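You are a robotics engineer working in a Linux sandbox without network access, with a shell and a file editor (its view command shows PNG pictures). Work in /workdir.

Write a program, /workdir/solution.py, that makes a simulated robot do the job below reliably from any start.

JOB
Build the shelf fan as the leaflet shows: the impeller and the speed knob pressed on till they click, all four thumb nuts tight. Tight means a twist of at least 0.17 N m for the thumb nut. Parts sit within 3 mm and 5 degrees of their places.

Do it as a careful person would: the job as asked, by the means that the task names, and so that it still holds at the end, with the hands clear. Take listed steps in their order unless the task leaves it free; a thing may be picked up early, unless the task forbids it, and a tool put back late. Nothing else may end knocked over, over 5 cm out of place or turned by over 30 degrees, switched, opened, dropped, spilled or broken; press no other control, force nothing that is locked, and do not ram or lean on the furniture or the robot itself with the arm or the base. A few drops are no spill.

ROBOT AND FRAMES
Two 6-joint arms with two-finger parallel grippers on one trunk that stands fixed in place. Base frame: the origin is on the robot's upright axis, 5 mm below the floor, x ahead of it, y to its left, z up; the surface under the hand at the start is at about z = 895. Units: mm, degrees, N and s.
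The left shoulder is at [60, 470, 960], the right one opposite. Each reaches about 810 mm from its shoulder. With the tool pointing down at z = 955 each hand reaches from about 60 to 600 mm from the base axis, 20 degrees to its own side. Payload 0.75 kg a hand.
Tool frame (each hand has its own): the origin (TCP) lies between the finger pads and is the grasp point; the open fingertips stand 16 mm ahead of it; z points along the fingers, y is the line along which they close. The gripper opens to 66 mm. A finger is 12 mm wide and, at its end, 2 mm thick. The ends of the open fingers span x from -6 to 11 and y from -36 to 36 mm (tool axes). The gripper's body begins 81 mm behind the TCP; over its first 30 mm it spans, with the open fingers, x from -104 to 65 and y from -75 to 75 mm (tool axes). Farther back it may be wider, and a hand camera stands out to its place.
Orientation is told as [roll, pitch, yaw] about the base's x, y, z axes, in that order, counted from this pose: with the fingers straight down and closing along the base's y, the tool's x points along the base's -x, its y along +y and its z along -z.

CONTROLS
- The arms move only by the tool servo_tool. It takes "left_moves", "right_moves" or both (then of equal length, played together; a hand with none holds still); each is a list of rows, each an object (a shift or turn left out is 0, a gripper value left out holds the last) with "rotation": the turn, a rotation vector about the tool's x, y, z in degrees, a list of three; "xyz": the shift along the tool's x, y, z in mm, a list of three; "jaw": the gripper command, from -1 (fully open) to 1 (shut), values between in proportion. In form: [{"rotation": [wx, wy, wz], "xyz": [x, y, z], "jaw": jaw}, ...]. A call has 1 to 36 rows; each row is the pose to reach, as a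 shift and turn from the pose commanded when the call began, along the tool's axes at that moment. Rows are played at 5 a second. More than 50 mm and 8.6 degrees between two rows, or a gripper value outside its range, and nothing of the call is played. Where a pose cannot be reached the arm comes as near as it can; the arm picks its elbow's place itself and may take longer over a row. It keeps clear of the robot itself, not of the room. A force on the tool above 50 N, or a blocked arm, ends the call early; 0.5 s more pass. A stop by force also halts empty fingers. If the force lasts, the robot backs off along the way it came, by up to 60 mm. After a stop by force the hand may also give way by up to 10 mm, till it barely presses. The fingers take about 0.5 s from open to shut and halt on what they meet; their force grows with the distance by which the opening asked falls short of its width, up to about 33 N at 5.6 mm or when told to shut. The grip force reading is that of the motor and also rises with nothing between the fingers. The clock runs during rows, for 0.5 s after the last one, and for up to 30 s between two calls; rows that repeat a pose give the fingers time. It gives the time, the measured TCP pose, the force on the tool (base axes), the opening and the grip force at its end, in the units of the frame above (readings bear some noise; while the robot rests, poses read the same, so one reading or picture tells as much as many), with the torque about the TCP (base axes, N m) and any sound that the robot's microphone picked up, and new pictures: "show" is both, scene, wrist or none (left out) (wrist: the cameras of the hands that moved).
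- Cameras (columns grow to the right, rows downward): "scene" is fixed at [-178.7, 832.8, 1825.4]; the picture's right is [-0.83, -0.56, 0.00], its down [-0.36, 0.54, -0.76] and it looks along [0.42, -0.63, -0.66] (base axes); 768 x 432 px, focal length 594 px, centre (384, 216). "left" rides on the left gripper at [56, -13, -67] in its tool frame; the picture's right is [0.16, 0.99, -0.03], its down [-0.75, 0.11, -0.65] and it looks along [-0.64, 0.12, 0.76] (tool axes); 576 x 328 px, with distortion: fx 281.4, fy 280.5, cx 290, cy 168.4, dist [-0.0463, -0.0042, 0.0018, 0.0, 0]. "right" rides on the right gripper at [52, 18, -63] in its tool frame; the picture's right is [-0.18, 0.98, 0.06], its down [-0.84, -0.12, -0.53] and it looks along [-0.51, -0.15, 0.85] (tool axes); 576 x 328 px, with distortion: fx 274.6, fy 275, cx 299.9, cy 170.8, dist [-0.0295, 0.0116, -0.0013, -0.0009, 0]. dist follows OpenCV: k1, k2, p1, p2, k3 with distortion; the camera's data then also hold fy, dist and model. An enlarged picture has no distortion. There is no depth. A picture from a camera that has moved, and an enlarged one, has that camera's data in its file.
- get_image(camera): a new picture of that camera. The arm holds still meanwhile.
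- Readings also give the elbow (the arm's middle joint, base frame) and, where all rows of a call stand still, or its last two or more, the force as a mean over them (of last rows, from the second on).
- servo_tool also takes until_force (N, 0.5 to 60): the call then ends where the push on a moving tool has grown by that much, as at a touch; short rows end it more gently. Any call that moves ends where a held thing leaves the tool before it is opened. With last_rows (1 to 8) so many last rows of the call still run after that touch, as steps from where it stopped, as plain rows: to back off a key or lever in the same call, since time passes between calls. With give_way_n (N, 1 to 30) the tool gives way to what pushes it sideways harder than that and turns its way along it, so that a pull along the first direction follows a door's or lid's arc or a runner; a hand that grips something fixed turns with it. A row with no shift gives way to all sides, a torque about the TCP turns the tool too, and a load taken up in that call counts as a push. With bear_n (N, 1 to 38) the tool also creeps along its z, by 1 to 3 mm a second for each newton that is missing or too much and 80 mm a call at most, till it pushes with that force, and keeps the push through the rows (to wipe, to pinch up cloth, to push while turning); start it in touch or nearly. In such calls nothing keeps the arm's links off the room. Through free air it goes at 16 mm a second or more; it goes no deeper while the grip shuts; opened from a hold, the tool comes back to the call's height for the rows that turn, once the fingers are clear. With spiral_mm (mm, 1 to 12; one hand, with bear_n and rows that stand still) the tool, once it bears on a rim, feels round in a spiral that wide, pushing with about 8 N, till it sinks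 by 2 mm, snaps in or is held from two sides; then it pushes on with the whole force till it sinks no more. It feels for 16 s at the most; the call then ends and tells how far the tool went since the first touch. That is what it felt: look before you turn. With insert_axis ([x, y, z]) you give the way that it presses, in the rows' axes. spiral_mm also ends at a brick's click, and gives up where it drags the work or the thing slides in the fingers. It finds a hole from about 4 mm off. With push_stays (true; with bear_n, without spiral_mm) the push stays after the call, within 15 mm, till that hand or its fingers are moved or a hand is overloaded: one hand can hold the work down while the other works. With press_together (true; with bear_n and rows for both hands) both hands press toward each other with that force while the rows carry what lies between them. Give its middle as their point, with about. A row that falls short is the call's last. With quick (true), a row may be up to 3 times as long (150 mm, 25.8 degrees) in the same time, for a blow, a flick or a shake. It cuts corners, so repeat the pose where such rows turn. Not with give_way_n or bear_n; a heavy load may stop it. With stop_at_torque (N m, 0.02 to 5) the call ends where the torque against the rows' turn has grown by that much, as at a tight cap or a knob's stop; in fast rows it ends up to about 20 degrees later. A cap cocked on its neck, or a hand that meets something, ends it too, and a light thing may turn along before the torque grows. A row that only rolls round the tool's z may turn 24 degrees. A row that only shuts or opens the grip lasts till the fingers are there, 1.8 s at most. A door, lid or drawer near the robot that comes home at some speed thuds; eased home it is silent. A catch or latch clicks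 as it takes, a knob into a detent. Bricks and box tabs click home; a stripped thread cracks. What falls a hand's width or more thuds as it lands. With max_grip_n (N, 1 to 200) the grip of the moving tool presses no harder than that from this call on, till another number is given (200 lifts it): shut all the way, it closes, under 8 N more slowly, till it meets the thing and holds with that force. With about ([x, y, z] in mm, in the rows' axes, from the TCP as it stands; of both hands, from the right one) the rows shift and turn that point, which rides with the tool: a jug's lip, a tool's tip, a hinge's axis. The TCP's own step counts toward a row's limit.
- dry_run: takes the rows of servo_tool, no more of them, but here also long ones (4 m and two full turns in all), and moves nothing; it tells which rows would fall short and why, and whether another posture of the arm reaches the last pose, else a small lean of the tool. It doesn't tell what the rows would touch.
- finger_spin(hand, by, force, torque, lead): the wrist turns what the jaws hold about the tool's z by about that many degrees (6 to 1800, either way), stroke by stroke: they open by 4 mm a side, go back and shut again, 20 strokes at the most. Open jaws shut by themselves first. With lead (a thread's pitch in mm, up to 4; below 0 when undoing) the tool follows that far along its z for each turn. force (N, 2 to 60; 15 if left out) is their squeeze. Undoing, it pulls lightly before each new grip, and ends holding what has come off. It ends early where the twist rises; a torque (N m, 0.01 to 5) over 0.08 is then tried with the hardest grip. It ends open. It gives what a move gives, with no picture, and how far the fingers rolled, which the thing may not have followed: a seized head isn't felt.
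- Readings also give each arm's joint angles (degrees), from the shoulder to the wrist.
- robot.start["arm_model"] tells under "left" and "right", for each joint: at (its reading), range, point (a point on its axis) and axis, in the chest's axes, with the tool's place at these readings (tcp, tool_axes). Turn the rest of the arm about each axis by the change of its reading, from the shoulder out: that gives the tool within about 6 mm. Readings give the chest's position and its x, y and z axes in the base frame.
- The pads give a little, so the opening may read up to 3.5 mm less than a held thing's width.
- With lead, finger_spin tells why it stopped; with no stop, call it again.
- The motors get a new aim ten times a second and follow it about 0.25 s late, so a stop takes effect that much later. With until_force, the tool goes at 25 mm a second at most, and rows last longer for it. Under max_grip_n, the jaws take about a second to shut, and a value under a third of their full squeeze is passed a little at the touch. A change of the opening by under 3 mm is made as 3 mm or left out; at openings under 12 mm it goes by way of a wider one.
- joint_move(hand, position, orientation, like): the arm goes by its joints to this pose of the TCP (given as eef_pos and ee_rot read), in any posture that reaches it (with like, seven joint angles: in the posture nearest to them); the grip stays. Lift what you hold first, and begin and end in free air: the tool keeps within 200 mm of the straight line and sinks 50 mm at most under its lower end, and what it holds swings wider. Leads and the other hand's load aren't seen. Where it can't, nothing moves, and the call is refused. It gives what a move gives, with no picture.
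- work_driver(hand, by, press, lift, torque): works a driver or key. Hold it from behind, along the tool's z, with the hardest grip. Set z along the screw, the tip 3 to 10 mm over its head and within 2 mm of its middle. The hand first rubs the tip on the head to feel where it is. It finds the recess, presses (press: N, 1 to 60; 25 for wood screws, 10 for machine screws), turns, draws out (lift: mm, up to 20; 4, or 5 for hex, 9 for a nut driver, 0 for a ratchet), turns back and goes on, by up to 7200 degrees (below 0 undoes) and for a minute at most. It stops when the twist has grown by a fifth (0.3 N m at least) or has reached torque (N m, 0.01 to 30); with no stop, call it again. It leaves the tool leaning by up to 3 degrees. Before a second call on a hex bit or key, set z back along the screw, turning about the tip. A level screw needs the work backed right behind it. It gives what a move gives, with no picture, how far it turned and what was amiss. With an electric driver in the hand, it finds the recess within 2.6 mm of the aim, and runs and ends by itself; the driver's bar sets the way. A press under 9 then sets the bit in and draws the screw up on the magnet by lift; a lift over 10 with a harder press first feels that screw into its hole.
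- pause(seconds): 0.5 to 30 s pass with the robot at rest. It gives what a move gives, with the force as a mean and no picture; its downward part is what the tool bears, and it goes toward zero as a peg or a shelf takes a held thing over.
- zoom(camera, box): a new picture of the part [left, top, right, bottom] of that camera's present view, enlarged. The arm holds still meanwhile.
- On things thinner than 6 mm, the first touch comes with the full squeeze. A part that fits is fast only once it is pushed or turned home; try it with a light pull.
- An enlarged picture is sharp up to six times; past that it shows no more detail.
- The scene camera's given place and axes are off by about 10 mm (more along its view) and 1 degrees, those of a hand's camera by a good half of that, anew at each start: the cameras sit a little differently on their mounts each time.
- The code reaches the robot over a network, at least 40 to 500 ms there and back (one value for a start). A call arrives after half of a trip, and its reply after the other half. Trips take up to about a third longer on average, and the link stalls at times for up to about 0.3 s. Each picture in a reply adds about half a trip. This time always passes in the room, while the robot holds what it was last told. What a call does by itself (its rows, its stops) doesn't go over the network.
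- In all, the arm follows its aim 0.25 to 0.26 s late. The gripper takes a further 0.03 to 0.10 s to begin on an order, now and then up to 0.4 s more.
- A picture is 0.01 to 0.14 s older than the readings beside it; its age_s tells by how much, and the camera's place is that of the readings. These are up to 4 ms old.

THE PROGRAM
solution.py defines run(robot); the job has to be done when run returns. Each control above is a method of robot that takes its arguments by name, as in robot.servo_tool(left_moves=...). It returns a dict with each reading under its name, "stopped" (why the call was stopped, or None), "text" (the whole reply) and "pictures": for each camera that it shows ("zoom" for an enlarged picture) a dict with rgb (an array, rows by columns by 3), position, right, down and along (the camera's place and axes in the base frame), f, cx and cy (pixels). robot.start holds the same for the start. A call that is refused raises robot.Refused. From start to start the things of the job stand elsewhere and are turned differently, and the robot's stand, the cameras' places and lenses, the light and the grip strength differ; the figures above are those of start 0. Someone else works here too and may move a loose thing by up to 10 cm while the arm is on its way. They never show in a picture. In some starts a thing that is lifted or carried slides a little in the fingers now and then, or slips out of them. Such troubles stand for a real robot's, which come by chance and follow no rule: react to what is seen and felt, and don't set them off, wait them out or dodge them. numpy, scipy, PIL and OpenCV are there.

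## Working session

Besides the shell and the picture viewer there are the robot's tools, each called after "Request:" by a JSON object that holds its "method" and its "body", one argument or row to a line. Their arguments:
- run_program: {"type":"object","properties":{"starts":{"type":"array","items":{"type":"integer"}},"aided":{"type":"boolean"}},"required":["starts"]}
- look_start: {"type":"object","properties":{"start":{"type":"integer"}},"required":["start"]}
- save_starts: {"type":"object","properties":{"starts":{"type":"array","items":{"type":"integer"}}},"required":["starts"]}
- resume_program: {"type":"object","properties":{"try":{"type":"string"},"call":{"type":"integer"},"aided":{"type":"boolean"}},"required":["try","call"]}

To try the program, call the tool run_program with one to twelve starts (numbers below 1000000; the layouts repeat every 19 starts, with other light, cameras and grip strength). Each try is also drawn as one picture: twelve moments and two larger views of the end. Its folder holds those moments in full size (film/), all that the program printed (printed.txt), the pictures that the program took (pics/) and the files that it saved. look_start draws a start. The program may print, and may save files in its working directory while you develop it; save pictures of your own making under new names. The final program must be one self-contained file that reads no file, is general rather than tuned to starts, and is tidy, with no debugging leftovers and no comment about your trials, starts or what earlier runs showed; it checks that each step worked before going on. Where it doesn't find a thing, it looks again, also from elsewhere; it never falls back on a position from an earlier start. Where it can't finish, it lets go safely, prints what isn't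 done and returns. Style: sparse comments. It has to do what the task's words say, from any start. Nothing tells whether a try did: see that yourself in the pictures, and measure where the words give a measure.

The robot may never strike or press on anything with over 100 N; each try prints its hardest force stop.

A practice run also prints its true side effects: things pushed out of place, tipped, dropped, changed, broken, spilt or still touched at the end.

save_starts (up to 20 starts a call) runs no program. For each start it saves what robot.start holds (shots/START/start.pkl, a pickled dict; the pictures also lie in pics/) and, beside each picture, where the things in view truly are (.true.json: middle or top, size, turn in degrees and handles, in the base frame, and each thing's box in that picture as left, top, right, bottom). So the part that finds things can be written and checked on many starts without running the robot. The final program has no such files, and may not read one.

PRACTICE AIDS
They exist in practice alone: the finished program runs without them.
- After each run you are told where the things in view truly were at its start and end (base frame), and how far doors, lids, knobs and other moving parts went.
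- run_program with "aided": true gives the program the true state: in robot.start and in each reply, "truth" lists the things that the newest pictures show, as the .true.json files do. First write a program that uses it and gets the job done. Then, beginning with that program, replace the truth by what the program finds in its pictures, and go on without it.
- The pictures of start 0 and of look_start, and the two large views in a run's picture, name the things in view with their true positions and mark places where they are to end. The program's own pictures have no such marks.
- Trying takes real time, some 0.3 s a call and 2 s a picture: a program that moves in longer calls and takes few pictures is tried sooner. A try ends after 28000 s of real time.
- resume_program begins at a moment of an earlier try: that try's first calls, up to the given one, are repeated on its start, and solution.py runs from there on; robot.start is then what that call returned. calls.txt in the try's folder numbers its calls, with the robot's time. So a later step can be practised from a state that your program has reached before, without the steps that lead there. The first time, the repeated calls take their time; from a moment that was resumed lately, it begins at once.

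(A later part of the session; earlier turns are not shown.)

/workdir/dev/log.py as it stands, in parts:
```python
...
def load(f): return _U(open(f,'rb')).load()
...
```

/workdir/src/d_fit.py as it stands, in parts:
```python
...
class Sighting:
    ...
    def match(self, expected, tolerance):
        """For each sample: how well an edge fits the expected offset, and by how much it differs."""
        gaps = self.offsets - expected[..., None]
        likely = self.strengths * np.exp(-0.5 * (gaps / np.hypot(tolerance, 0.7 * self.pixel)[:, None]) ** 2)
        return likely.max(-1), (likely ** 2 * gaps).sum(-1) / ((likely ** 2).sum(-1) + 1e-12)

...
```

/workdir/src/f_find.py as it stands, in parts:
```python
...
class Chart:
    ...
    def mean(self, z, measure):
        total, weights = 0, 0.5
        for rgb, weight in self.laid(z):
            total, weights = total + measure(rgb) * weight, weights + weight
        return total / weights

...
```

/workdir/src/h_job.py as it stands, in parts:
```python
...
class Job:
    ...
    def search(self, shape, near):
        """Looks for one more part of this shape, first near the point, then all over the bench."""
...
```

View /workdir/pics/m.png

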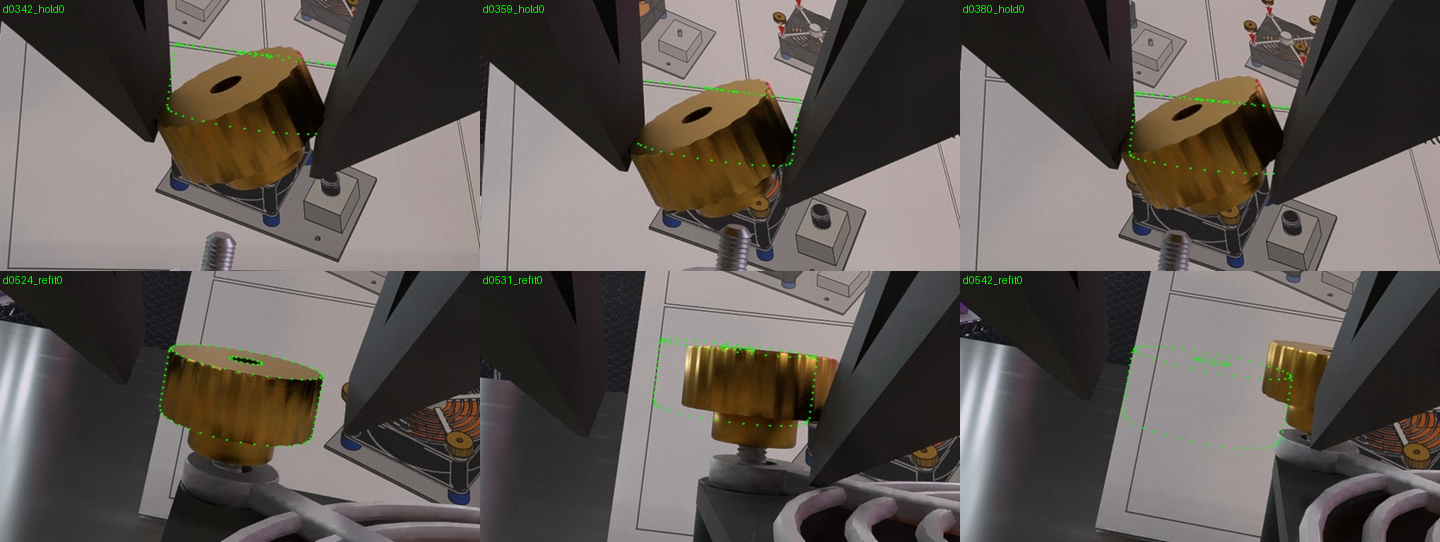

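```bash
cd /workdir && cat > qs.py <<'E'
import glob,re,sys,collections,numpy as np
D=collections.defaultdict(list)
for r in sys.argv[1:]:
  for f in glob.glob(f'runs/{r}_*/notes.txt'):
    if '021_start52' in f:continue
    for l in open(f):
        m=re.match(r'\s*(\d+)\s+\d+ (inspect|hold|refit|group) (.*) q ([\d.]+) ev ([\d.]+)',l)
        if m:D[m[2],m[3]].append((float(m[4]),float(m[5])))
for k,v in sorted(D.items()):
    v=np.array(v);print(k,len(v),'q hist',np.histogram(v[:,0],[0,.25,.3,.35,.4,.45,.5,.55,.6,.65,.7,1])[0],'ev',np.percentile(v[:,1],[0,10,50]).round(1))
E
echo "bins <.25 .25 .3 .35 .4 .45 .5 .55 .6 .65 .7+"; python qs.py 021 022; awk '/=== seat 7/{f=1} f' runs/022_start71/notes.txt | grep -E "===|PLAN|TROUBLE|screw|stroke True|last|>>|seated|inspect|hold|search|at pick" | cut -c1-200 | sed 's/  */ /g' | head -90
```

```text
bins <.25 .25 .3 .35 .4 .45 .5 .55 .6 .65 .7+
('group', 'wall plate') 59 q hist [ 9  0  0  0  0  2  7 18 13 10  0] ev [23.8 35.1 94.4]
('hold', 'frame') 9 q hist [0 0 0 0 0 0 0 1 3 3 2] ev [23.3 24.2 33.8]
('hold', 'guard') 6 q hist [0 0 0 0 0 0 0 3 2 1 0] ev [55.9 56.6 60.7]
('hold', 'impeller') 5 q hist [0 0 0 0 1 3 0 1 0 0 0] ev [7.1 7.4 7.9]
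('hold', 'spacer') 35 q hist [ 1  0  0  0  0  1  0  3  4 11 15] ev [ 1.2  7.9 10.5]
('hold', 'speed knob') 2 q hist [0 0 0 0 0 0 0 0 2 0 0] ev [10.  10.2 10.6]
('hold', 'thumb nut') 40 q hist [ 0  1  0  2  0  0  1  3  6  7 20] ev [3.1 8.3 9.1]
('inspect', 'frame') 7 q hist [0 0 0 0 0 0 0 1 1 4 1] ev [ 86.1 114.1 134.4]
('inspect', 'guard') 6 q hist [0 0 0 0 0 0 0 0 0 0 6] ev [102.7 146.4 194.3]
('inspect', 'impeller') 7 q hist [0 0 0 0 0 0 0 1 3 3 0] ev [27.8 28.9 30.5]
('inspect', 'spacer') 63 q hist [ 1  0  2  0  0  0  0  1  3  9 47] ev [ 2.4  5.4 33.7]
('inspect', 'speed knob') 2 q hist [0 0 0 0 0 0 0 0 1 1 0] ev [28.9 29.1 29.7]
('inspect', 'thumb nut') 110 q hist [16  3  8  6  4  4 15  2 13 37  2] ev [ 0.   3.2 11.2]
('refit', 'frame') 12 q hist [0 0 0 0 0 0 0 1 6 3 2] ev [42.2 49.2 59.9]
('refit', 'guard') 11 q hist [0 0 0 0 0 0 0 0 4 6 1] ev [55.7 70.6 83.1]
('refit', 'impeller') 16 q hist [0 0 0 0 0 2 1 4 3 4 2] ev [11.  12.1 15.2]
('refit', 'spacer') 61 q hist [ 5  0  1  0  0  0  0  3  3  7 42] ev [ 0.  10.4 16.6]
('refit', 'speed knob') 6 q hist [0 0 0 0 0 0 0 0 3 2 1] ev [14.  14.2 15.1]
('refit', 'thumb nut') 424 q hist [ 24   0   0   0   1   0   0  15  31 113 240] ev [ 0.4 12.2 14.5]
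('refit', 'wall plate') 85 q hist [34  0  3  6  0  6  6 11  9  4  6] ev [0.  0.8 5.2]
 323 532 === seat 7 call 323
 328 546 inspect thumb nut q 0.66 ev 26.5 [ 429.34 -152.36 903.09] tilt 0.23 wob 0.69
 328 546 PLAN thumb nut left lean 49.0 cost 61.11 Seat [618.96 16.07 954.99] 4.68
 336 564 at pick [-0.62 -0.09 0.42 -0.04 -1.48 0.11] [ 5.3 -8.2 -1.1]
 >> 338 stopped in row 4 (left hand): the held thing left the tool; the commanded pose is now the measured one
 339 570 TROUBLE the thumb nut is not in the fingers
 346 577 seated? False [0.07 0.13 4.71] 0.17
 349 581 seated? False [0.27 0.15 4.67] 0.17
 352 587 seated? False [-0.14 -0.06 4.69] 0.17
 356 595 inspect thumb nut q 0.72 ev 3.8 [614.48 18.61 909.64] tilt 89.51 wob 0.01
 361 608 inspect thumb nut q 0.66 ev 26.48 [ 441.69 -236.21 903.34] tilt 0.22 wob 0.92
 361 608 PLAN thumb nut right lean 17.0 cost 78.92 Spot [431.18 6.05 903.09] -0.0
 369 621 at pick [-0.5 0.01 -0.42 0.31 0.49 -0.09] [-3.3 -2.1 -0.6]
 372 623 hold thumb nut q 0.62 ev 9.01 [ 441.3 -235.23 926.53] tilt 1.0 wob 0.11
 374 628 hold thumb nut q 0.61 ev 8.89 [430.61 7.93 913.6 ] tilt 1.23 wob 0.12
 390 656 inspect thumb nut q 0.67 ev 27.15 [431.24 6.8 902.97] tilt 0.22 wob 0.46
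 390 656 PLAN thumb nut left lean 49.0 cost 59.76 Seat [619.9 15.64 955.3 ] 4.68
 397 668 at pick [-0.51 -0.92 -1.58 0.38 -0.4 0.54] [-0.2 0.6 0.7]
 401 675 hold thumb nut q 0.75 ev 9.04 [618.76 15.68 976.88] tilt 3.74 wob 0.1
 417 695 seated? True [-0.58 -0.96 4.99] 0.56
 417 695 screw left 49 40.0
 769 1082 stroke True False 0.2 turned 0.9 [-5.2 6.6 -0.1] [-0.14 0.04 -0.29] 22.1
 770 1084 last [-0.11 0.07 0.12]
 779 1098 stroke True True 0.27 turned 30.92 [-7.3 4. -0.2] [0.03 0.14 0.38] 21.9
 780 1100 last [-0.08 0. 0.42]
 785 1106 seated? True [ 0.02 -0.27 0.78] 0.2
 785 1106 === seat 8 call 785
 790 1120 inspect thumb nut q 0.65 ev 26.17 [ 497.07 -149.09 902.79] tilt 0.2 wob 0.92
 790 1120 PLAN thumb nut right lean 17.0 cost 44.3 Spot [430.45 -7.23 902.73] -0.0
 797 1131 at pick [-0.76 -0.67 -1.71 0.38 0.04 -0.08] [-0.4 0. 1.8]
 800 1134 hold thumb nut q 0.67 ev 9.85 [ 496.65 -149.66 923.2 ] tilt 1.09 wob 0.05
 802 1138 hold thumb nut q 0.62 ev 9.37 [425.25 -3.61 914.2 ] tilt 1.44 wob 0.02
 813 1155 inspect thumb nut q 0.66 ev 26.78 [429.8 -6.36 902.66] tilt 0.31 wob 0.83
 813 1155 PLAN thumb nut left lean 37.0 cost 28.07 Seat [612. 114.95 954.62] 4.68
 820 1170 at pick [-0.37 0.86 -1.19 -0.23 -1.22 -0.2 ] [ 3.6 -4.1 0.7]
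 824 1177 hold thumb nut q 0.73 ev 9.65 [609.1 114.6 978.05] tilt 1.35 wob 0.07
 843 1204 seated? True [-0.1 -0.42 5.3 ] 0.58
 843 1204 screw left 40 90.0
 989 1392 stroke True True 0.2 turned 34.85 [ 7.6 -6.7 -1.2] [-0.03 0.02 0.3 ] 22.1
1010 1417 stroke True False 0.2 turned 1.14 [-6.4 6.5 -2.7] [-0.28 -0.01 -0.28] 22.1
1011 1419 last [-0.16 -0.06 0.25]
1021 1435 stroke True False 0.27 turned 24.42 [-2.7 2.9 0.1] [-0.31 0.01 -0.23] 21.6
1022 1437 last [0.15 0.04 0.39]
 >> 1034 stopped in row 21 (left hand): the held thing left the tool; the commanded pose is now the measured one
1034 1456 stroke True False 0.34 turned 35.3 [-0.4 0.7 0. ] [-0.07 0. -0.01] 0.0
1035 1458 last [0.06 0.07 0.03]
1040 1463 seated? True [-0.09 -0.6 1.26] 0.52
1040 1463 === seat 9 call 1040
1045 1477 inspect thumb nut q 0.65 ev 26.19 [ 565.21 -291.98 902.8 ] tilt 0.2 wob 0.91
1045 1477 PLAN thumb nut right lean 40.0 cost 34.18 Seat [520.57 10.02 954.7 ] 4.68
1052 1489 at pick [-0.81 -0.08 -1.36 -0.6 0.46 0.09] [-1.4 0.5 0.4]
1056 1496 hold thumb nut q 0.69 ev 10.15 [516.7 18.77 980.51] tilt 1.1 wob 0.08
1073 1521 seated? True [ 0.63 -0.75 5.62] 0.97
1073 1521 screw left 43 100.0
1240 1745 stroke True False 0.2 turned 24.51 [-1. 1.5 -2.7] [-0.08 0.01 -0.24] 21.9
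1241 1747 last [0.06 0.02 0.33]
1248 1761 stroke True True 0.27 turned 35.26 [ 4.2 -5.7 -0.4] [0.01 0.08 0.29] 22.3
1249 1763 last [-0.22 -0.1 -0.06]
1254 1768 seated? True [-0.55 -0.45 1.35] 0.53
1254 1768 === seat 10 call 1254
1258 1778 inspect thumb nut q 0.22 ev 1.39 [625.85 18.16 909.14] tilt 90.15 wob 0.18
1258 1778 TROUBLE the thumb nut is not where it was
1262 1788 inspect thumb nut q 0.57 ev 2.84 [615.45 19.6 902.08] tilt 0.17 wob 0.35
1266 1797 inspect thumb nut q 0.0 ev 0.0 [615.45 19.6 902.24] tilt 0.17 wob 0.0
1266 1797 TROUBLE the thumb nut is not where it was
1270 1806 inspect thumb nut q 0.0 ev 0.0 [615.45 19.6 902.24] tilt 0.17 wob 0.0
1274 1816 search [615.45 19.6 902.24] [array([668.04, 7.8 , 900.7 ])]
1278 1829 inspect thumb nut q 0.3 ev 3.29 [667. 5.02 902.5 ] tilt 176.24 wob 0.38
1282 1840 inspect thumb nut q 0.6 ev 11.07 [664.2 4.24 888.27] tilt 19.03 wob 0.21
1282 1840 TROUBLE no hand gets at the thumb nut
1286 1854 inspect thumb nut q 0.67 ev 11.51 [664.35 4.08 888.06] tilt 18.65 wob 0.02
1290 1864 inspect thumb nut q 0.66 ev 11.39 [664.2 3.99 888.1 ] tilt 18.53 wob 0.01
1290 1864 TROUBLE no hand gets at the thumb nut
1294 1878 inspect thumb nut q 0.66 ev 11.42 [664.26 3.87 888.29] tilt 18.41 wob 0.01
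1298 1889 inspect thumb nut q 0.63 ev 11.06 [662.39 4.12 888.86] tilt 18.99 wob 0.01
1298 1889 TROUBLE no hand gets at the thumb nut
1302 1902 inspect thumb nut q 0.64 ev 10.79 [660.66 3.56 889.27] tilt 18.98 wob 0.07
1306 1913 inspect thumb nut q 0.63 ev 10.94 [660.9 1.65 889.47] tilt 18.57 wob 0.2
1306 1913 TROUBLE no hand gets at the thumb nut
1310 1927 inspect thumb nut q 0.65 ev 11.11 [660.58 3.49 889.46] tilt 18.42 wob 0.19
1314 1938 inspect thumb nut q 0.65 ev 11.41 [660.75 3.29 889.67] tilt 18.57 wob 0.02
1314 1938 TROUBLE no hand gets at the thumb nut
1318 1951 inspect thumb nut q 0.66 ev 11.15 [660.55 3.15 889.39] tilt 18.54 wob 0.02
1322 1962 inspect thumb nut q 0.68 ev 10.97 [660.12 4.02 888.39] tilt 17.89 wob 0.09
1322 1962 TROUBLE no hand gets at the thumb nut
1326 1975 inspect thumb nut q 0.52 ev 9.98 [660.33 5.01 890.05] tilt 22.47 wob 0.09
1330 1986 inspect thumb nut q 0.63 ev 9.13 [660.23 4.85 889.44] tilt 18.67 wob 0.04
1330 1986 TROUBLE no hand gets at the thumb nut
1334 2000 inspect thumb nut q 0.65 ev 11.11 [658.97 3.21 890. ] tilt 18.31 wob 0.19
1338 2010 inspect thumb nut q 0.65 ev 11.2 [657.92 2.6 890.58] tilt 18.77 wob 0.21
```

```bash
cd /workdir && grep -E "left the tool|thud" runs/*/notes.txt runs/01[2-9]*/printed.txt | cut -c1-150; grep -E "moved in hand" runs/02*/notes.txt | sed 's/\[/ /;s/\]/ /' | awk '{m=0;for(i=7;i<=9;i++)if($i*$i>m)m=$i*$i; r=0;for(i=10;i<=12;i++)if($i*$i>r)r=$i*$i; if(m>4||r>9)print}' | sed 's/  */ /g' | cut -c1-140; grep -E "search|inspect spacer" runs/021_start56/notes.txt | head -12 | sed 's/  */ /g'; grep -A14 "left the tool" runs/022_start66/notes.txt | grep -vE "settle| by " | sed 's/  */ /g'
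```

```text
runs/018_start7/notes.txt:   >> STOPPED stopped in row 9 (right hand): the held thing left the tool; the commanded pose is now the measured one
runs/018_start7/notes.txt:   >> 56 stopped in row 9 (right hand): the held thing left the tool; the commanded pose is now the measured one
runs/021_start52/notes.txt:   >> STOPPED stopped in row 9 (left hand): the held thing left the tool; the commanded pose is now the measured one
runs/021_start52/notes.txt:   >> 247 stopped in row 9 (left hand): the held thing left the tool; the commanded pose is now the measured one
runs/021_start52/notes.txt:   >> STOPPED stopped in row 7 (left hand): the held thing left the tool; the commanded pose is now the measured one
runs/021_start52/notes.txt:   >> 4065 stopped in row 7 (left hand): the held thing left the tool; the commanded pose is now the measured one
runs/021_start52/notes.txt:   >> STOPPED stopped in row 5 (right hand): the held thing left the tool; the commanded pose is now the measured one
runs/021_start52/notes.txt:   >> 4231 stopped in row 5 (right hand): the held thing left the tool; the commanded pose is now the measured one
runs/021_start52/notes.txt:   >> STOPPED stopped in row 6 (left hand): the held thing left the tool; the commanded pose is now the measured one
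runs/021_start52/notes.txt:   >> 4266 stopped in row 6 (left hand): the held thing left the tool; the commanded pose is now the measured one
runs/022_start62/notes.txt:   >> 539 stopped in row 3 (left hand): the held thing left the tool; the commanded pose is now the measured one
runs/022_start66/notes.txt:   >> 313 stopped in row 5 (right hand): the held thing left the tool; the commanded pose is now the measured one
runs/022_start66/notes.txt:   >> 559 stopped in row 7 (right hand): the held thing left the tool; the commanded pose is now the measured one
runs/022_start66/notes.txt:   >> 583 stopped in row 8 (right hand): the held thing left the tool; the commanded pose is now the measured one
runs/022_start66/notes.txt:   >> 597 stopped in row 3 (right hand): the held thing left the tool; the commanded pose is now the measured one
runs/022_start66/notes.txt:   >> 1158 stopped in row 7 (right hand): the held thing left the tool; the commanded pose is now the measured one
runs/022_start71/notes.txt:   >> 338 stopped in row 4 (left hand): the held thing left the tool; the commanded pose is now the measured one
runs/022_start71/notes.txt:   >> 1034 stopped in row 21 (left hand): the held thing left the tool; the commanded pose is now the measured one
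runs/022_start75/notes.txt:   >> 118 heard: thud
runs/022_start75/notes.txt:   >> 118 stopped in row 16 (right hand): the held thing left the tool; the commanded pose is now the measured one
runs/021_start42/notes.txt: 107 182 moved in hand -2.87 -6.28 2.25 -2.95 2.37 -0.09 15.2 0.09 0.13
runs/021_start52/notes.txt: 67 149 moved in hand -0.96 -2.04 0.19 -0.21 0.28 0. 14.8 0.71 0.71
runs/021_start52/notes.txt: 470 932 moved in hand -0.23 -0.31 0.13 2.65 4.29 0. 21.9 0.67 0.62
runs/021_start52/notes.txt:3717 5680 moved in hand 0.18 0.39 0.05 -0.02 0.46 -0. 22.0 0.7 0.7
runs/021_start52/notes.txt:3735 5725 moved in hand -0.5 -0.81 0.38 0.2 0.19 -0. 22.2 0.66 0.66
runs/021_start52/notes.txt:4141 6464 moved in hand -0.15 0.34 -0.15 -0.52 0.19 0. 22.1 0.68 0.69
runs/021_start52/notes.txt:4165 6517 moved in hand -0.32 -0.41 0.2 0.11 0.4 -0. 21.8 0.68 0.66
runs/021_start52/notes.txt:4230 6654 moved in hand 1.4 0.18 0.36 -0.59 0.12 -0. 21.8 0.69 0.71
runs/021_start52/notes.txt:4247 6689 moved in hand 0.07 0.95 -0.07 -0.11 0.17 0. 21.8 0.71 0.7
runs/021_start52/notes.txt:4293 6806 moved in hand -0.49 -0.76 0.16 -0.04 -0.58 0.59 22.2 0.65 0.65
runs/021_start56/notes.txt:1002 1572 moved in hand 0.14 0.48 -0.11 0.15 -0.03 0. 21.8 0.76 0.77
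runs/021_start56/notes.txt:1012 1583 moved in hand 0.17 -0.07 0.02 -0.11 0.09 0. 21.8 0.75 0.75
runs/021_start56/notes.txt:1021 1592 moved in hand -0.12 0.1 0.21 0.04 0.01 0. 21.8 0.72 0.72
runs/021_start56/notes.txt:1031 1603 moved in hand -0.02 -0.11 -0.35 0.01 0.08 0. 21.8 0.73 0.74
runs/021_start56/notes.txt:1044 1618 moved in hand 0.19 -0.01 0.14 -0.07 0.08 -0. 21.8 0.76 0.76
runs/021_start56/notes.txt:1139 1840 moved in hand 0.11 0.18 -0.49 0.13 0.13 -0. 21.8 0.78 0.79
runs/021_start56/notes.txt:1149 1851 moved in hand 0.07 0.17 0.11 -0.12 -0.07 0. 21.8 0.77 0.77
runs/021_start56/notes.txt:1161 1864 moved in hand 0.18 -0.05 -0.03 0.06 0.23 -0. 21.8 0.74 0.74
runs/021_start56/notes.txt:1180 1887 moved in hand -0.07 0.16 -0.13 0.55 -0.53 0. 21.8 0.76 0.76
runs/021_start56/notes.txt:1198 1908 moved in hand 0.26 0.28 0.28 0.05 0.07 0. 21.8 0.75 0.75
runs/021_start56/notes.txt:1279 2066 moved in hand 0.5 0.6 0.65 -0.06 0.09 0. 21.8 0.74 0.77
runs/022_start62/notes.txt: 342 603 moved in hand -2.67 0.68 5.38 -0.61 3.23 0. 23.8 0.13 0.38
runs/022_start62/notes.txt: 651 1165 moved in hand -1.18 0.32 2.94 1. 0.83 -0. 22.9 0.56 0.58
runs/022_start66/notes.txt:1022 1667 moved in hand 0.4 -0.32 -0.55 -1.75 1.88 -0.01 22.3 0.7 0.7
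runs/022_start66/notes.txt:1175 1898 moved in hand 0.39 -0.62 0.11 0.07 -0.57 0. 20.4 0.62 0.62
runs/022_start71/notes.txt:1056 1496 moved in hand -0.55 0.37 0.18 -0.13 0.1 -0. 22.1 0.69 0.69
 59 113 inspect spacer q 0.7 ev 35.13 [665.75 379.01 897.92] tilt 0.1 wob 0.85
 68 132 inspect spacer q 0.05 ev 2.39 [666.39 375.12 897.73] tilt 0.19 wob 0.51
 72 142 search [665.75 379.01 897.94] [array([639.95, 451.29, 898.06])]
 76 152 inspect spacer q 0.66 ev 33.54 [640.69 451.67 897.9 ] tilt 0.17 wob 0.85
 80 162 inspect spacer q 0.67 ev 34.25 [640.55 451.43 898.01] tilt 0.17 wob 0.51
 115 221 inspect spacer q 0.73 ev 37.14 [413.28 286.79 904.58] tilt 0.2 wob 0.79
 139 266 inspect spacer q 0.72 ev 36.68 [403.6 -6.62 904.12] tilt 0.09 wob 0.69
 175 327 inspect spacer q 0.72 ev 36.7 [473.91 283.67 904.62] tilt 0.15 wob 0.54
 206 378 search [593.6 153.49 904.83] [array([672.54, 181. , 899.12])]
 210 388 inspect spacer q 0.72 ev 7.58 [666.87 182.76 900. ] tilt 48.27 wob 0.06
 214 398 inspect spacer q 0.74 ev 7.93 [666.84 182.76 899.9 ] tilt 48.51 wob 0.0
 256 470 inspect spacer q 0.67 ev 33.67 [666.98 183.17 897.09] tilt 0.16 wob 1.37
 >> 313 stopped in row 5 (right hand): the held thing left the tool; the commanded pose is now the measured one
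 313 575 TROUBLE the right arm was stopped on its way
 319 589 inspect impeller q 0.66 ev 31.96 [424.49 67.52 895.8 ] tilt 0.32 wob 0.43
 323 598 inspect impeller q 0.64 ev 30.46 [424.48 67.69 895.83] tilt 0.3 wob 0.58
 323 598 PLAN impeller right lean 34.0 cost 23.41 Seat [537.4 -50.61 915.83] 1.68
 326 608 refit impeller q 0.53 ev 12.93 [424.72 67.78 895.43] tilt 0.3 wob 0.67
 330 614 at pick [-0.55 0.13 -1.67 -0.14 0.45 -0.26] [-0.3 -0.4 1.5]
 334 620 hold impeller q 0.48 ev 7.82 [539.62 -52.31 962.3 ] tilt 0.34 wob 0.16
 334 620 moved in hand [ 1.07 0.08 -0.25 0.14 -0.37 -0. ] 36.5 0.48 0.48
--
 >> 559 stopped in row 7 (right hand): the held thing left the tool; the commanded pose is now the measured one
 559 952 stroke False False 0.2 turned 96.78 [5.4 7.3 1.9] [-0.04 0.04 -0.01] 0.0
 562 956 refit thumb nut q 0.68 ev 14.07 [592.76 -96.78 950.1 ] tilt 0.85 wob 0.11
 563 957 at [ 0.88 -0.43 -0.38] rise 1.34 creep 1.94 [ 3.23 -1.2 -4.21] -134.0
 565 964 stroke True True 0.2 turned 34.86 [7.1 3.9 0.5] [0. 0.07 0.1 ] 21.6
 568 966 refit thumb nut q 0.69 ev 14.21 [592.55 -96.32 950.26] tilt 0.85 wob 0.05
 568 966 at [-1.17 0.26 -0.72] rise 1.5 creep 2.04 [ 3.02 -0.73 -4.04] -144.0
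 570 970 stroke False False 0.2 turned 49.25 [-2. 0.3 4.6] [-0.14 0.06 -0.29] 21.1
 573 972 refit thumb nut q 0.71 ev 14.63 [592.08 -94.61 950. ] tilt 0.85 wob 0.18
--
 >> 583 stopped in row 8 (right hand): the held thing left the tool; the commanded pose is now the measured one
 583 992 stroke False False 0.2 turned 97.89 [-4.9 -5. -1.5] [ 0.05 -0.05 -0.01] 0.0
 586 995 refit thumb nut q 0.66 ev 13.61 [592.85 -94.73 949.9 ] tilt 0.84 wob 0.05
 587 997 at [ 0.03 -0.97 -1.38] rise 1.15 creep 3.2 [ 3.32 0.85 -4.4 ] -155.0
 589 1005 stroke True False 0.2 turned 30.77 [-0.4 0.4 -2.6] [ 0.05 0.03 -0.03] 21.7
 590 1007 last [-0.01 0.16 0.19]
 593 1010 refit thumb nut q 0.67 ev 13.85 [592.78 -94.62 949.92] tilt 0.84 wob 0.03
 594 1011 at [ 0.61 1.41 -1.01] rise 1.16 creep 3.21 [ 3.25 0.96 -4.38] -157.0
 596 1017 stroke True True 0.27 turned 35.66 [6.1 3.4 1.5] [0.04 0. 0.05] 20.2
 >> 597 stopped in row 3 (right hand): the held thing left the tool; the commanded pose is now the measured one
 597 1019 last [-0.02 0.04 -0.06]
 601 1025 group wall plate q 0.54 ev 132.36 [541.74 -80.73 897.12] tilt 0.36 wob 2.59
 602 1025 refit thumb nut q 0.68 ev 14.26 [592.15 -93.76 949.94] tilt 0.77 wob 0.1
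 602 1025 seated? True [0.33 0.1 0.64] 0.77
 602 1025 === seat 8 call 602
 606 1036 inspect thumb nut q 0.63 ev 25.39 [ 578.4 -422.78 898.56] tilt 0.38 wob 0.91
 606 1036 PLAN thumb nut right lean 49.0 cost 52.1 Seat [584.36 4.2 948.69] 4.66
 608 1044 refit thumb nut q 0.75 ev 15.37 [ 579.28 -423.98 898.45] tilt 0.39 wob 0.18
--
 >> 1158 stopped in row 7 (right hand): the held thing left the tool; the commanded pose is now the measured one
1158 1867 last [-0.08 0.06 0.01]
1162 1872 group wall plate q 0.59 ev 164.36 [544.56 -79.87 896.58] tilt 0.36 wob 1.0
1163 1872 refit thumb nut q 0.67 ev 13.93 [489.23 -2.19 950.13] tilt 0.99 wob 0.13
1163 1872 seated? True [ 0.56 -0.91 1.82] 0.99
1163 1872 === seat 11 call 1163
1167 1882 inspect speed knob q 0.64 ev 28.93 [ 434.57 -268.56 897.84] tilt 0.5 wob 1.14
1167 1882 PLAN speed knob right lean 17.0 cost 9.39 Seat [ 549.25 -147.87 922.22] 1.87
1169 1886 refit speed knob q 0.67 ev 15.61 [ 434.66 -268.82 897.97] tilt 0.49 wob 0.21
1171 1890 at pick [-0.13 0.2 0.31 0.03 -0.05 0.13] [0.8 0.6 1.1]
```

```bash
cd /workdir && for r in 022_start66 022_start71; do echo "## $r"; grep -E "screw|stroke|last|  at \[|seated\? True" runs/$r/notes.txt | sed 's/  */ /g' | awk '/screw/{print} {b3=b2;b2=b1;b1=$0} /stroke False False|stroke True|last/{if(!p)print b2; p=3} p>0{print;p--}' | sed -E 's/ at \[[^]]*\]/ at/; s/creep ([-0-9.]+) \[[^]]*\]/creep \1 yaw/' | cut -c1-120; done
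```

```text
## 022_start66
 416 752 screw right 40 100.0
 557 948 at rise 1.4 creep 1.12 yaw -134.0
 559 952 stroke False False 0.2 turned 96.78 [5.4 7.3 1.9] [-0.04 0.04 -0.01] 0.0
 563 957 at rise 1.34 creep 1.94 yaw -134.0
 565 964 stroke True True 0.2 turned 34.86 [7.1 3.9 0.5] [0. 0.07 0.1 ] 21.6
 568 966 at rise 1.5 creep 2.04 yaw -144.0
 570 970 stroke False False 0.2 turned 49.25 [-2. 0.3 4.6] [-0.14 0.06 -0.29] 21.1
 575 976 at rise 1.25 creep 2.64 yaw -154.0
 577 983 stroke True True 0.2 turned 35.34 [4. 1.3 1. ] [-0.01 -0.02 0.12] 19.5
 581 987 at rise 1.36 creep 3.02 yaw -155.0
 583 992 stroke False False 0.2 turned 97.89 [-4.9 -5. -1.5] [ 0.05 -0.05 -0.01] 0.0
 587 997 at rise 1.15 creep 3.2 yaw -155.0
 589 1005 stroke True False 0.2 turned 30.77 [-0.4 0.4 -2.6] [ 0.05 0.03 -0.03] 21.7
 590 1007 last [-0.01 0.16 0.19]
 594 1011 at rise 1.16 creep 3.21 yaw -157.0
 596 1017 stroke True True 0.27 turned 35.66 [6.1 3.4 1.5] [0.04 0. 0.05] 20.2
 597 1019 last [-0.02 0.04 -0.06]
 602 1025 seated? True [0.33 0.1 0.64] 0.77
 633 1081 seated? True [ 0.42 -0.71 5.17] 0.64
 633 1081 screw left 46 60.0
 828 1335 at rise 0.7 creep 0.5 yaw -113.0
 830 1338 stroke False False 0.2 turned 58.54 [-1.4 0.8 1. ] [ 0. -0.17 0.03] 22.0
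 836 1345 at rise 0.45 creep 2.09 yaw -167.0
 838 1352 stroke True False 0.2 turned 24.41 [-1.2 0.8 0.1] [ 0. -0.02 -0.1 ] 21.8
 839 1354 last [-0.03 -0.09 0.29]
 844 1360 at rise 0.27 creep 2.41 yaw -168.0
 846 1368 stroke True False 0.27 turned 26.93 [ 1.4 -0.8 1.2] [ 0.04 0.19 -0.09] 21.8
 847 1370 last [ 0.01 -0.12 0.22]
 851 1374 at rise 0.24 creep 2.5 yaw -169.0
 853 1383 stroke True True 0.34 turned 35.48 [-8.5 5.9 0.3] [0.1 0.1 0.18] 22.1
 854 1385 last [ 0.09 -0.14 0.17]
 859 1392 seated? True [-0.26 -0.52 1. ] 0.4
 886 1439 seated? True [-0.05 -0.35 5.16] 1.01
 886 1439 screw right 12 140.0
 977 1577 at rise 1.99 creep 0.07 yaw 76.0
 979 1580 stroke False False 0.2 turned 42.01 [-4.8 -3.9 -3.9] [ 0. -0.08 -0.22] 21.7
 986 1588 at rise 1.84 creep 0.93 yaw 53.0
 988 1594 stroke True False 0.2 turned 17.14 [-5.4 -3.2 -4. ] [ 0.05 -0.13 0. ] 21.8
 989 1596 last [-0.02 0.03 0.36]
 994 1602 at rise 1.8 creep 1.0 yaw 50.0
 996 1608 stroke True False 0.27 turned 22.48 [-5.7 -4.1 -0.2] [ 0.02 -0.18 0. ] 21.7
 997 1610 last [-0.03 0.12 0.24]
1001 1614 at rise 1.98 creep 0.19 yaw 49.0
1003 1623 stroke True True 0.34 turned 35.25 [5.5 6. 2. ] [-0.04 0.07 0.17] 22.3
1004 1625 last [-0.02 0.11 0.09]
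1009 1631 seated? True [-0.06 -0.2 0.85] 0.99
1033 1681 seated? True [ 0.33 -0.75 5.78] 0.98
1033 1681 screw right 37 110.0
1140 1831 at rise 1.64 creep 2.09 yaw 78.0
1142 1835 stroke False False 0.2 turned 108.35 [2.2 2.8 1.2] [-0.18 0.03 0.02] 21.8
1146 1840 at rise 1.44 creep 1.28 yaw -17.0
1148 1848 stroke True False 0.2 turned 32.74 [-1.4 -0.5 -1.5] [ 0.04 0. -0.04] 21.7
1149 1850 last [-0.01 0.15 0.17]
1155 1856 at rise 0.98 creep 2.28 yaw -22.0
1157 1864 stroke True True 0.27 turned 35.83 [1.5 0. 1.3] [-0.08 0.17 0.1 ] 21.1
1158 1867 last [-0.08 0.06 0.01]
1163 1872 seated? True [ 0.56 -0.91 1.82] 0.99
1193 1921 seated? True [ 0.15 -0.17 2.51] 0.4
## 022_start71
 417 695 screw left 49 40.0
 757 1068 at rise 0.44 creep 1.55 yaw 109.0
 759 1070 stroke False False 0.2 turned 20.81 [-2. 1.2 0. ] [-0.13 0.21 -0.31] 21.9
 767 1080 at rise 0.69 creep 0.29 yaw 96.0
 769 1082 stroke True False 0.2 turned 0.9 [-5.2 6.6 -0.1] [-0.14 0.04 -0.29] 22.1
 770 1084 last [-0.11 0.07 0.12]
 777 1091 at rise 0.67 creep 1.02 yaw 94.0
 779 1098 stroke True True 0.27 turned 30.92 [-7.3 4. -0.2] [0.03 0.14 0.38] 21.9
 780 1100 last [-0.08 0. 0.42]
 785 1106 seated? True [ 0.02 -0.27 0.78] 0.2
 843 1204 seated? True [-0.1 -0.42 5.3 ] 0.58
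 843 1204 screw left 40 90.0
 979 1373 at rise 1.12 creep 1.24 yaw 179.0
 981 1376 stroke False False 0.2 turned 71.5 [ 5.4 -1.7 3.4] [-0.03 0.18 -0.41] 21.9
 987 1383 at rise 0.99 creep 1.85 yaw 105.0
 989 1392 stroke True True 0.2 turned 34.85 [ 7.6 -6.7 -1.2] [-0.03 0.02 0.3 ] 22.1
 997 1401 at rise 1.26 creep 2.22 yaw 101.0
 999 1404 stroke False False 0.2 turned 60.15 [ 6. -3.9 3.3] [-0.12 0.17 -0.26] 22.3
1008 1415 at rise 0.72 creep 2.42 yaw 95.0
1010 1417 stroke True False 0.2 turned 1.14 [-6.4 6.5 -2.7] [-0.28 -0.01 -0.28] 22.1
1011 1419 last [-0.16 -0.06 0.25]
1019 1428 at rise 0.86 creep 2.12 yaw 95.0
1021 1435 stroke True False 0.27 turned 24.42 [-2.7 2.9 0.1] [-0.31 0.01 -0.23] 21.6
1022 1437 last [0.15 0.04 0.39]
1032 1449 at rise 1.48 creep 1.58 yaw 93.0
1034 1456 stroke True False 0.34 turned 35.3 [-0.4 0.7 0. ] [-0.07 0. -0.01] 0.0
1035 1458 last [0.06 0.07 0.03]
1040 1463 seated? True [-0.09 -0.6 1.26] 0.52
1073 1521 seated? True [ 0.63 -0.75 5.62] 0.97
1073 1521 screw left 43 100.0
1229 1728 at rise 1.56 creep 1.5 yaw 41.0
1231 1731 stroke False False 0.2 turned 75.37 [ 4.3 -2.7 2.9] [ 0.01 0.22 -0.33] 22.1
1238 1740 at rise 1.88 creep 0.12 yaw -27.0
1240 1745 stroke True False 0.2 turned 24.51 [-1. 1.5 -2.7] [-0.08 0.01 -0.24] 21.9
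1241 1747 last [0.06 0.02 0.33]
1246 1752 at rise 1.26 creep 0.07 yaw -29.0
1248 1761 stroke True True 0.27 turned 35.26 [ 4.2 -5.7 -0.4] [0.01 0.08 0.29] 22.3
1249 1763 last [-0.22 -0.1 -0.06]
1254 1768 seated? True [-0.55 -0.45 1.35] 0.53
```

```bash
cd /workdir && awk '$1>=416 && $1<=600' runs/022_start66/notes.txt | grep -E "stroke|  at \[" | sed 's/  */ /g' | sed -E 's/creep ([-0-9.]+) \[[^]]*\]/creep \1 yaw/' | paste - - | cut -c1-190
```

```text
 423 764 at [-0.15 -0.05 1.58] rise 5.08 creep 1.14 yaw 29.0	 425 767 stroke False True 0.2 turned 99.72 [-4.9 -6. -2.5] [ 0.21 -0.01 0.13] 22.0
 429 772 at [ 0.93 0.39 -0.34] rise 4.89 creep 0.86 yaw -67.0	 431 775 stroke False True 0.2 turned 99.82 [-4.6 -6.3 -3. ] [0.14 0. 0.15] 22.1
 434 778 at [-0.41 0.94 1.13] rise 5.07 creep 0.72 yaw -168.0	 436 782 stroke False True 0.2 turned 99.52 [-5.6 -6.5 -1.3] [0.08 0.09 0.08] 21.7
 440 787 at [0.41 0.16 0.6 ] rise 5.02 creep 2.13 yaw 92.0	 442 790 stroke False True 0.2 turned 99.93 [-3.4 -5.3 -0.8] [0.13 0.05 0.18] 21.8
 445 794 at [ 0.01 -0.3 -1.25] rise 4.49 creep 2.36 yaw -3.0	 447 797 stroke False True 0.2 turned 99.81 [-5.7 -5. -2.6] [0.18 0.07 0.1 ] 22.3
 450 800 at [-0.15 0.81 0.32] rise 4.28 creep 1.98 yaw -102.0	 452 804 stroke False True 0.2 turned 100.25 [-4.9 -5.6 -1.3] [0.01 0.08 0.12] 21.8
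 455 807 at [-0.2 0.42 0.23] rise 4.25 creep 1.99 yaw 154.0	 457 811 stroke False True 0.2 turned 99.11 [-5.2 -6. -2.4] [0.19 0.05 0.04] 21.8
 460 814 at [ 0.76 -0.8 0.62] rise 3.97 creep 1.12 yaw 59.0	 462 818 stroke False True 0.2 turned 100.1 [-4.3 -5.2 -2.9] [ 0.19 -0.02 0.1 ] 22.1
 466 823 at [ 0.64 0.12 -0.31] rise 3.92 creep 1.91 yaw -39.0	 468 826 stroke False True 0.2 turned 99.7 [-4.3 -5.4 -2.4] [0.08 0.02 0.15] 22.0
 471 830 at [-0.61 0.43 0.98] rise 3.56 creep 1.71 yaw -142.0	 473 833 stroke False True 0.2 turned 100.48 [-5.4 -5.4 -2. ] [0.16 0.06 0.09] 21.7
 476 836 at [-0.03 -0.21 -1.62] rise 3.48 creep 1.81 yaw 120.0	 478 840 stroke False True 0.2 turned 99.29 [-3.1 -3.3 -2.4] [-0.06 0.08 0.1 ] 22.0
 486 850 at [ 1.37 -0.21 0.18] rise 3.15 creep 1.94 yaw 23.0	 488 853 stroke False True 0.2 turned 99.51 [-4.7 -5.1 -3.5] [ 0.21 -0.05 0.12] 22.1
 491 856 at [-0.2 0.39 1.1 ] rise 2.99 creep 0.69 yaw -78.0	 493 860 stroke False True 0.2 turned 98.69 [-5.6 -7.1 -2.2] [0.14 0.03 0.07] 21.7
 503 872 at [ 0.56 -0.35 6.76] rise 2.8 creep 0.71 yaw -178.0	 505 876 stroke False True 0.2 turned 99.27 [-1.7 -3. 0. ] [-0.04 0.06 0.03] 0.0
 509 880 at [1.08 0.74 0.35] rise 2.82 creep 2.68 yaw 165.0	 511 884 stroke False True 0.2 turned 99.69 [-3.7 -5.9 -2.7] [ 0.2 -0.05 0.11] 21.7
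 514 887 at [-0.65 -0.71 -0.56] rise 2.47 creep 1.2 yaw 63.0	 516 891 stroke False True 0.2 turned 100.43 [-6.8 -7.1 -1.1] [0.14 0.08 0.07] 21.7
 519 894 at [-0.81 1.02 0.5 ] rise 2.45 creep 2.06 yaw -30.0	 521 898 stroke False True 0.2 turned 100.29 [-4.3 -5.9 -3.4] [0.21 0. 0.1 ] 22.1
 525 903 at [-0.13 -0.55 1.22] rise 1.97 creep 1.9 yaw -128.0	 527 906 stroke False True 0.2 turned 98.81 [-8.1 -6.3 -2.4] [ 0.19 -0.04 0.09] 21.7
 535 916 at [-0.67 -0.02 1.45] rise 2.11 creep 0.77 yaw 125.0	 537 919 stroke False True 0.2 turned 100.38 [-6.6 -6.9 -5. ] [ 0.13 -0.01 0.11] 21.7
 542 926 at [0.22 0.07 0.67] rise 1.81 creep 1.38 yaw 28.0	 544 929 stroke False True 0.2 turned 99.7 [-4.9 -4.6 -2.9] [0.12 0.03 0.1 ] 22.3
 547 932 at [-1.27 0.11 -0.26] rise 1.32 creep 2.16 yaw -70.0	 549 936 stroke False True 0.2 turned 99.57 [-4.7 -6.5 -2. ] [ 0.11 -0.01 0.19] 22.3
 552 940 at [ 1.03 -0.17 -0.14] rise 1.36 creep 1.29 yaw -131.0	 554 945 stroke False True 0.2 turned 99.2 [-4.6 -6.3 -2.8] [0. 0.02 0.27] 22.3
 557 948 at [ 0.03 0.15 -0.09] rise 1.4 creep 1.12 yaw -134.0	 559 952 stroke False False 0.2 turned 96.78 [5.4 7.3 1.9] [-0.04 0.04 -0.01] 0.0
 563 957 at [ 0.88 -0.43 -0.38] rise 1.34 creep 1.94 yaw -134.0	 565 964 stroke True True 0.2 turned 34.86 [7.1 3.9 0.5] [0. 0.07 0.1 ] 21.6
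 568 966 at [-1.17 0.26 -0.72] rise 1.5 creep 2.04 yaw -144.0	 570 970 stroke False False 0.2 turned 49.25 [-2. 0.3 4.6] [-0.14 0.06 -0.29] 21.1
 575 976 at [ 0.29 -0.42 0.36] rise 1.25 creep 2.64 yaw -154.0	 577 983 stroke True True 0.2 turned 35.34 [4. 1.3 1. ] [-0.01 -0.02 0.12] 19.5
 581 987 at [ 0.27 0.24 -1.2 ] rise 1.36 creep 3.02 yaw -155.0	 583 992 stroke False False 0.2 turned 97.89 [-4.9 -5. -1.5] [ 0.05 -0.05 -0.01] 0.0
 587 997 at [ 0.03 -0.97 -1.38] rise 1.15 creep 3.2 yaw -155.0	 589 1005 stroke True False 0.2 turned 30.77 [-0.4 0.4 -2.6] [ 0.05 0.03 -0.03] 21.7
 594 1011 at [ 0.61 1.41 -1.01] rise 1.16 creep 3.21 yaw -157.0	 596 1017 stroke True True 0.27 turned 35.66 [6.1 3.4 1.5] [0.04 0. 0.05] 20.2
```

```bash
cd /workdir && python - <<'E'
import pickle
s,l=pickle.load(open('runs/022_start62/log.pkl','rb'))
for i in (396,):
    for t in l[i][2]['truth']:print(t)
print([t for t in s['truth'] if 'frame' in t['name']])
print(l[538][2]['stopped'],'|',l[538][2].keys())
s,l=pickle.load(open('runs/022_start66/log.pkl','rb'))
print(l[569][2]['stopped'],'|',l[569][2]['text'][-400:])
print([l[i][2]['right_gripper_force'] for i in (557,558,563,564,568,569)])
s,l=pickle.load(open('runs/022_start71/log.pkl','rb'))
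print([l[i][2]['left_gripper_force'] for i in (767,768,777,778)])
E
ls runs/022_start75/pics | head -5; ls runs/022_start75/pics | wc -l; du -sh runs; df -h . | tail -1
python - <<'E'
import re,glob,numpy as np
for r in ('022_start66','022_start71','022_start62'):
    L=open(f'/workdir/runs/{r}/notes.txt').read().split('\n');seg=[];on=False
    for i,l in enumerate(L):
        if ' screw ' in l:seg.append([l.split(None,2)[2],[],[]]);n=0
        if 'settle' in l:n=locals().get('n',0)+1
        if 'settle' in l and ' by ' in L[i-1]:first=[float(x) for x in re.search(r'\[(.*?)\]',l)[1].split()];n=1
        if '  at [' in l:seg[-1][1].append(first);seg[-1][2].append(n-1)
    for a,b,c in seg:b=np.array(b);print(r,a,len(b),'first miss mean',b.mean(0).round(1),'sd',b.std(0).round(1),'minz',b[:,2].min(),'nudges',np.mean(c).round(1))
E
```

```text
{'name': 'fan frame', 'centre': [559.0, 5.0, 931.0], 'size': [116.0, 116.0, 37.0], 'yaw': 84.0, 'tilt': 0, 'foot_top_z': [913.0, 950.0]}
{'name': 'finger guard', 'centre': [561.0, 5.0, 958.0], 'size': [116.0, 116.0, 17.0], 'yaw': 174.0, 'tilt': 0, 'foot_top_z': [950.0, 967.0]}
{'name': 'spacer', 'centre': [615.0, 50.0, 907.0], 'size': [17.0, 17.0, 12.0], 'yaw': 29.0, 'tilt': 0, 'foot_top_z': [902.0, 913.0]}
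{'name': 'spacer', 'centre': [505.0, -41.0, 907.0], 'size': [17.0, 17.0, 12.0], 'yaw': -20.0, 'tilt': 0, 'foot_top_z': [902.0, 913.0]}
{'name': 'spacer', 'centre': [605.0, -51.0, 907.0], 'size': [17.0, 17.0, 12.0], 'yaw': 151.0, 'tilt': 180, 'foot_top_z': [902.0, 913.0]}
{'name': 'spacer', 'centre': [515.0, 61.0, 907.0], 'size': [17.0, 17.0, 12.0], 'yaw': -120.0, 'tilt': 0, 'foot_top_z': [902.0, 913.0]}
{'name': 'fan impeller', 'centre': [559.0, 5.0, 933.0], 'size': [104.0, 104.0, 29.0], 'yaw': 86.0, 'tilt': 0, 'foot_top_z': [919.0, 948.0]}
{'name': 'thumb nut', 'centre': [408.0, -207.0, 906.0], 'size': [24.0, 24.0, 14.0], 'yaw': -71.0, 'tilt': 0, 'foot_top_z': [899.0, 913.0]}
{'name': 'thumb nut', 'centre': [451.0, 324.0, 908.0], 'size': [24.0, 24.0, 14.0], 'yaw': 139.0, 'tilt': 40, 'foot_top_z': [892.0, 924.0]}
{'name': 'thumb nut', 'centre': [385.0, -239.0, 906.0], 'size': [24.0, 24.0, 14.0], 'yaw': 169.0, 'tilt': 0, 'foot_top_z': [899.0, 913.0]}
{'name': 'thumb nut', 'centre': [569.0, -390.0, 906.0], 'size': [24.0, 24.0, 14.0], 'yaw': 93.0, 'tilt': 0, 'foot_top_z': [899.0, 913.0]}
{'name': 'speed knob', 'centre': [481.0, -350.0, 907.0], 'size': [22.0, 22.0, 17.0], 'yaw': 173.0, 'tilt': 0, 'foot_top_z': [899.0, 915.0]}
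{'name': 'misting bottle', 'centre': [727.0, 519.0, 1005.0], 'size': [98.0, 72.0, 229.0], 'yaw': 164.0, 'tilt': 0, 'foot_top_z': [891.0, 1120.0]}
{'name': 'misting bottle trigger', 'centre': [756.0, 511.0, 1075.0], 'handles': [[762.0, 509.0, 1070.0]], 'moves': 'turns', 'axis': [0.27, 0.96, 0.0], 'pivot': [752.0, 512.0, 1094.0], 'now': -0.0, 'shut_open': [0.0, 20.0]}
{'name': 'shelf fan kit board', 'centre': [522.0, -26.0, 897.0], 'size': [733.0, 270.0, 13.0], 'yaw': -96.0, 'tilt': 0, 'foot_top_z': [891.0, 903.0]}
{'name': 'seed cloth', 'centre': [572.0, 675.0, 899.0], 'corners': [[708.0, 561.0, 892.0], [725.0, 740.0, 895.0], [441.0, 803.0, 888.0], [420.0, 597.0, 893.0]], 'top_z': 926.0, 'own_corners': [[441.0, 803.0, 888.0], [420.0, 597.0, 893.0], [708.0, 561.0, 892.0], [725.0, 740.0, 895.0]], 'lies_open': 0.59}
[{'name': 'fan frame', 'centre': [603.0, 165.0, 917.0], 'size': [116.0, 116.0, 37.0], 'yaw': 75.0, 'tilt': 0, 'foot_top_z': [899.0, 935.0]}]
stopped in row 3 (left hand): the held thing left the tool; the commanded pose is now the measured one | dict_keys(['stopped', 'text', 'time_s', 'left_eef_pos', 'left_ee_rot', 'left_ft_force', 'left_ft_torque', 'left_grip_width', 'left_gripper_force', 'left_joint angles', 'left_elbow', 'right_eef_pos', 'right_ee_rot', 'right_ft_force', 'right_ft_torque', 'right_grip_width', 'right_gripper_force', 'right_joint angles', 'right_elbow', "left joints allow a turn about the tool's z of", 'chest position', 'chest axes', 'stopped in row 3 (left hand)', 'truth'])
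stopped in row 6 (right hand): the torque grew by the amount asked; the commanded pose is now the measured one | force: 33.0
right_joint angles: [36.1, 34.4, 0.0, 65.0, -1.7, 41.3, -4.1]
right_elbow: [236.0, -341.0, 1174.0]
right joints allow a turn about the tool's z of: [180.0, -170.0]
chest position: [-0.3, -0.0, 960.1]
chest axes: [[1.0, 0.0, 0.0003], [0.0, 1.0, 0.0001], [-0.0003, -0.0001, 1.0]]
stopped in row 6 (right hand): the torque grew by the amount asked; the commanded pose is now the measured one
[33.5, 24.2, 33.2, 33.2, 33.1, 33.0]
[33.0, 32.9, 33.0, 32.8]
000_left.json
000_left.png
000_right.json
000_right.png
000_scene.json
226
1.9G	runs
/dev/vda        252G  3.7G   78G   5% /
022_start66 screw right 40 100.0 29 first miss mean [-0.4  0.1 -0.2] sd [1.1 1.  2.1] minz -4.1 nudges 1.1
022_start66 screw left 46 60.0 36 first miss mean [-0.3  0.3 -0. ] sd [1.2 1.  1.3] minz -3.15 nudges 1.0
022_start66 screw right 12 140.0 18 first miss mean [-1.1  0.4  0.2] sd [0.9 1.  1.7] minz -3.59 nudges 1.3
022_start66 screw right 37 110.0 20 first miss mean [-0.3 -0.1  0.2] sd [1.  1.1 1.5] minz -3.17 nudges 1.0
022_start71 screw left 49 40.0 54 first miss mean [-0.1  0.5  0.6] sd [1.4 1.3 3. ] minz -6.35 nudges 1.6
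022_start71 screw left 40 90.0 28 first miss mean [-0.2  0.4 -0.4] sd [1.6 1.2 1.9] minz -5.37 nudges 1.6
022_start71 screw left 43 100.0 23 first miss mean [0.3 1.  1.7] sd [1.5 1.  4. ] minz -4.72 nudges 2.4
022_start62 screw left 46 55.0 15 first miss mean [-0.7  0.7  0. ] sd [1.2 1.6 2.6] minz -6.81 nudges 2.0
```

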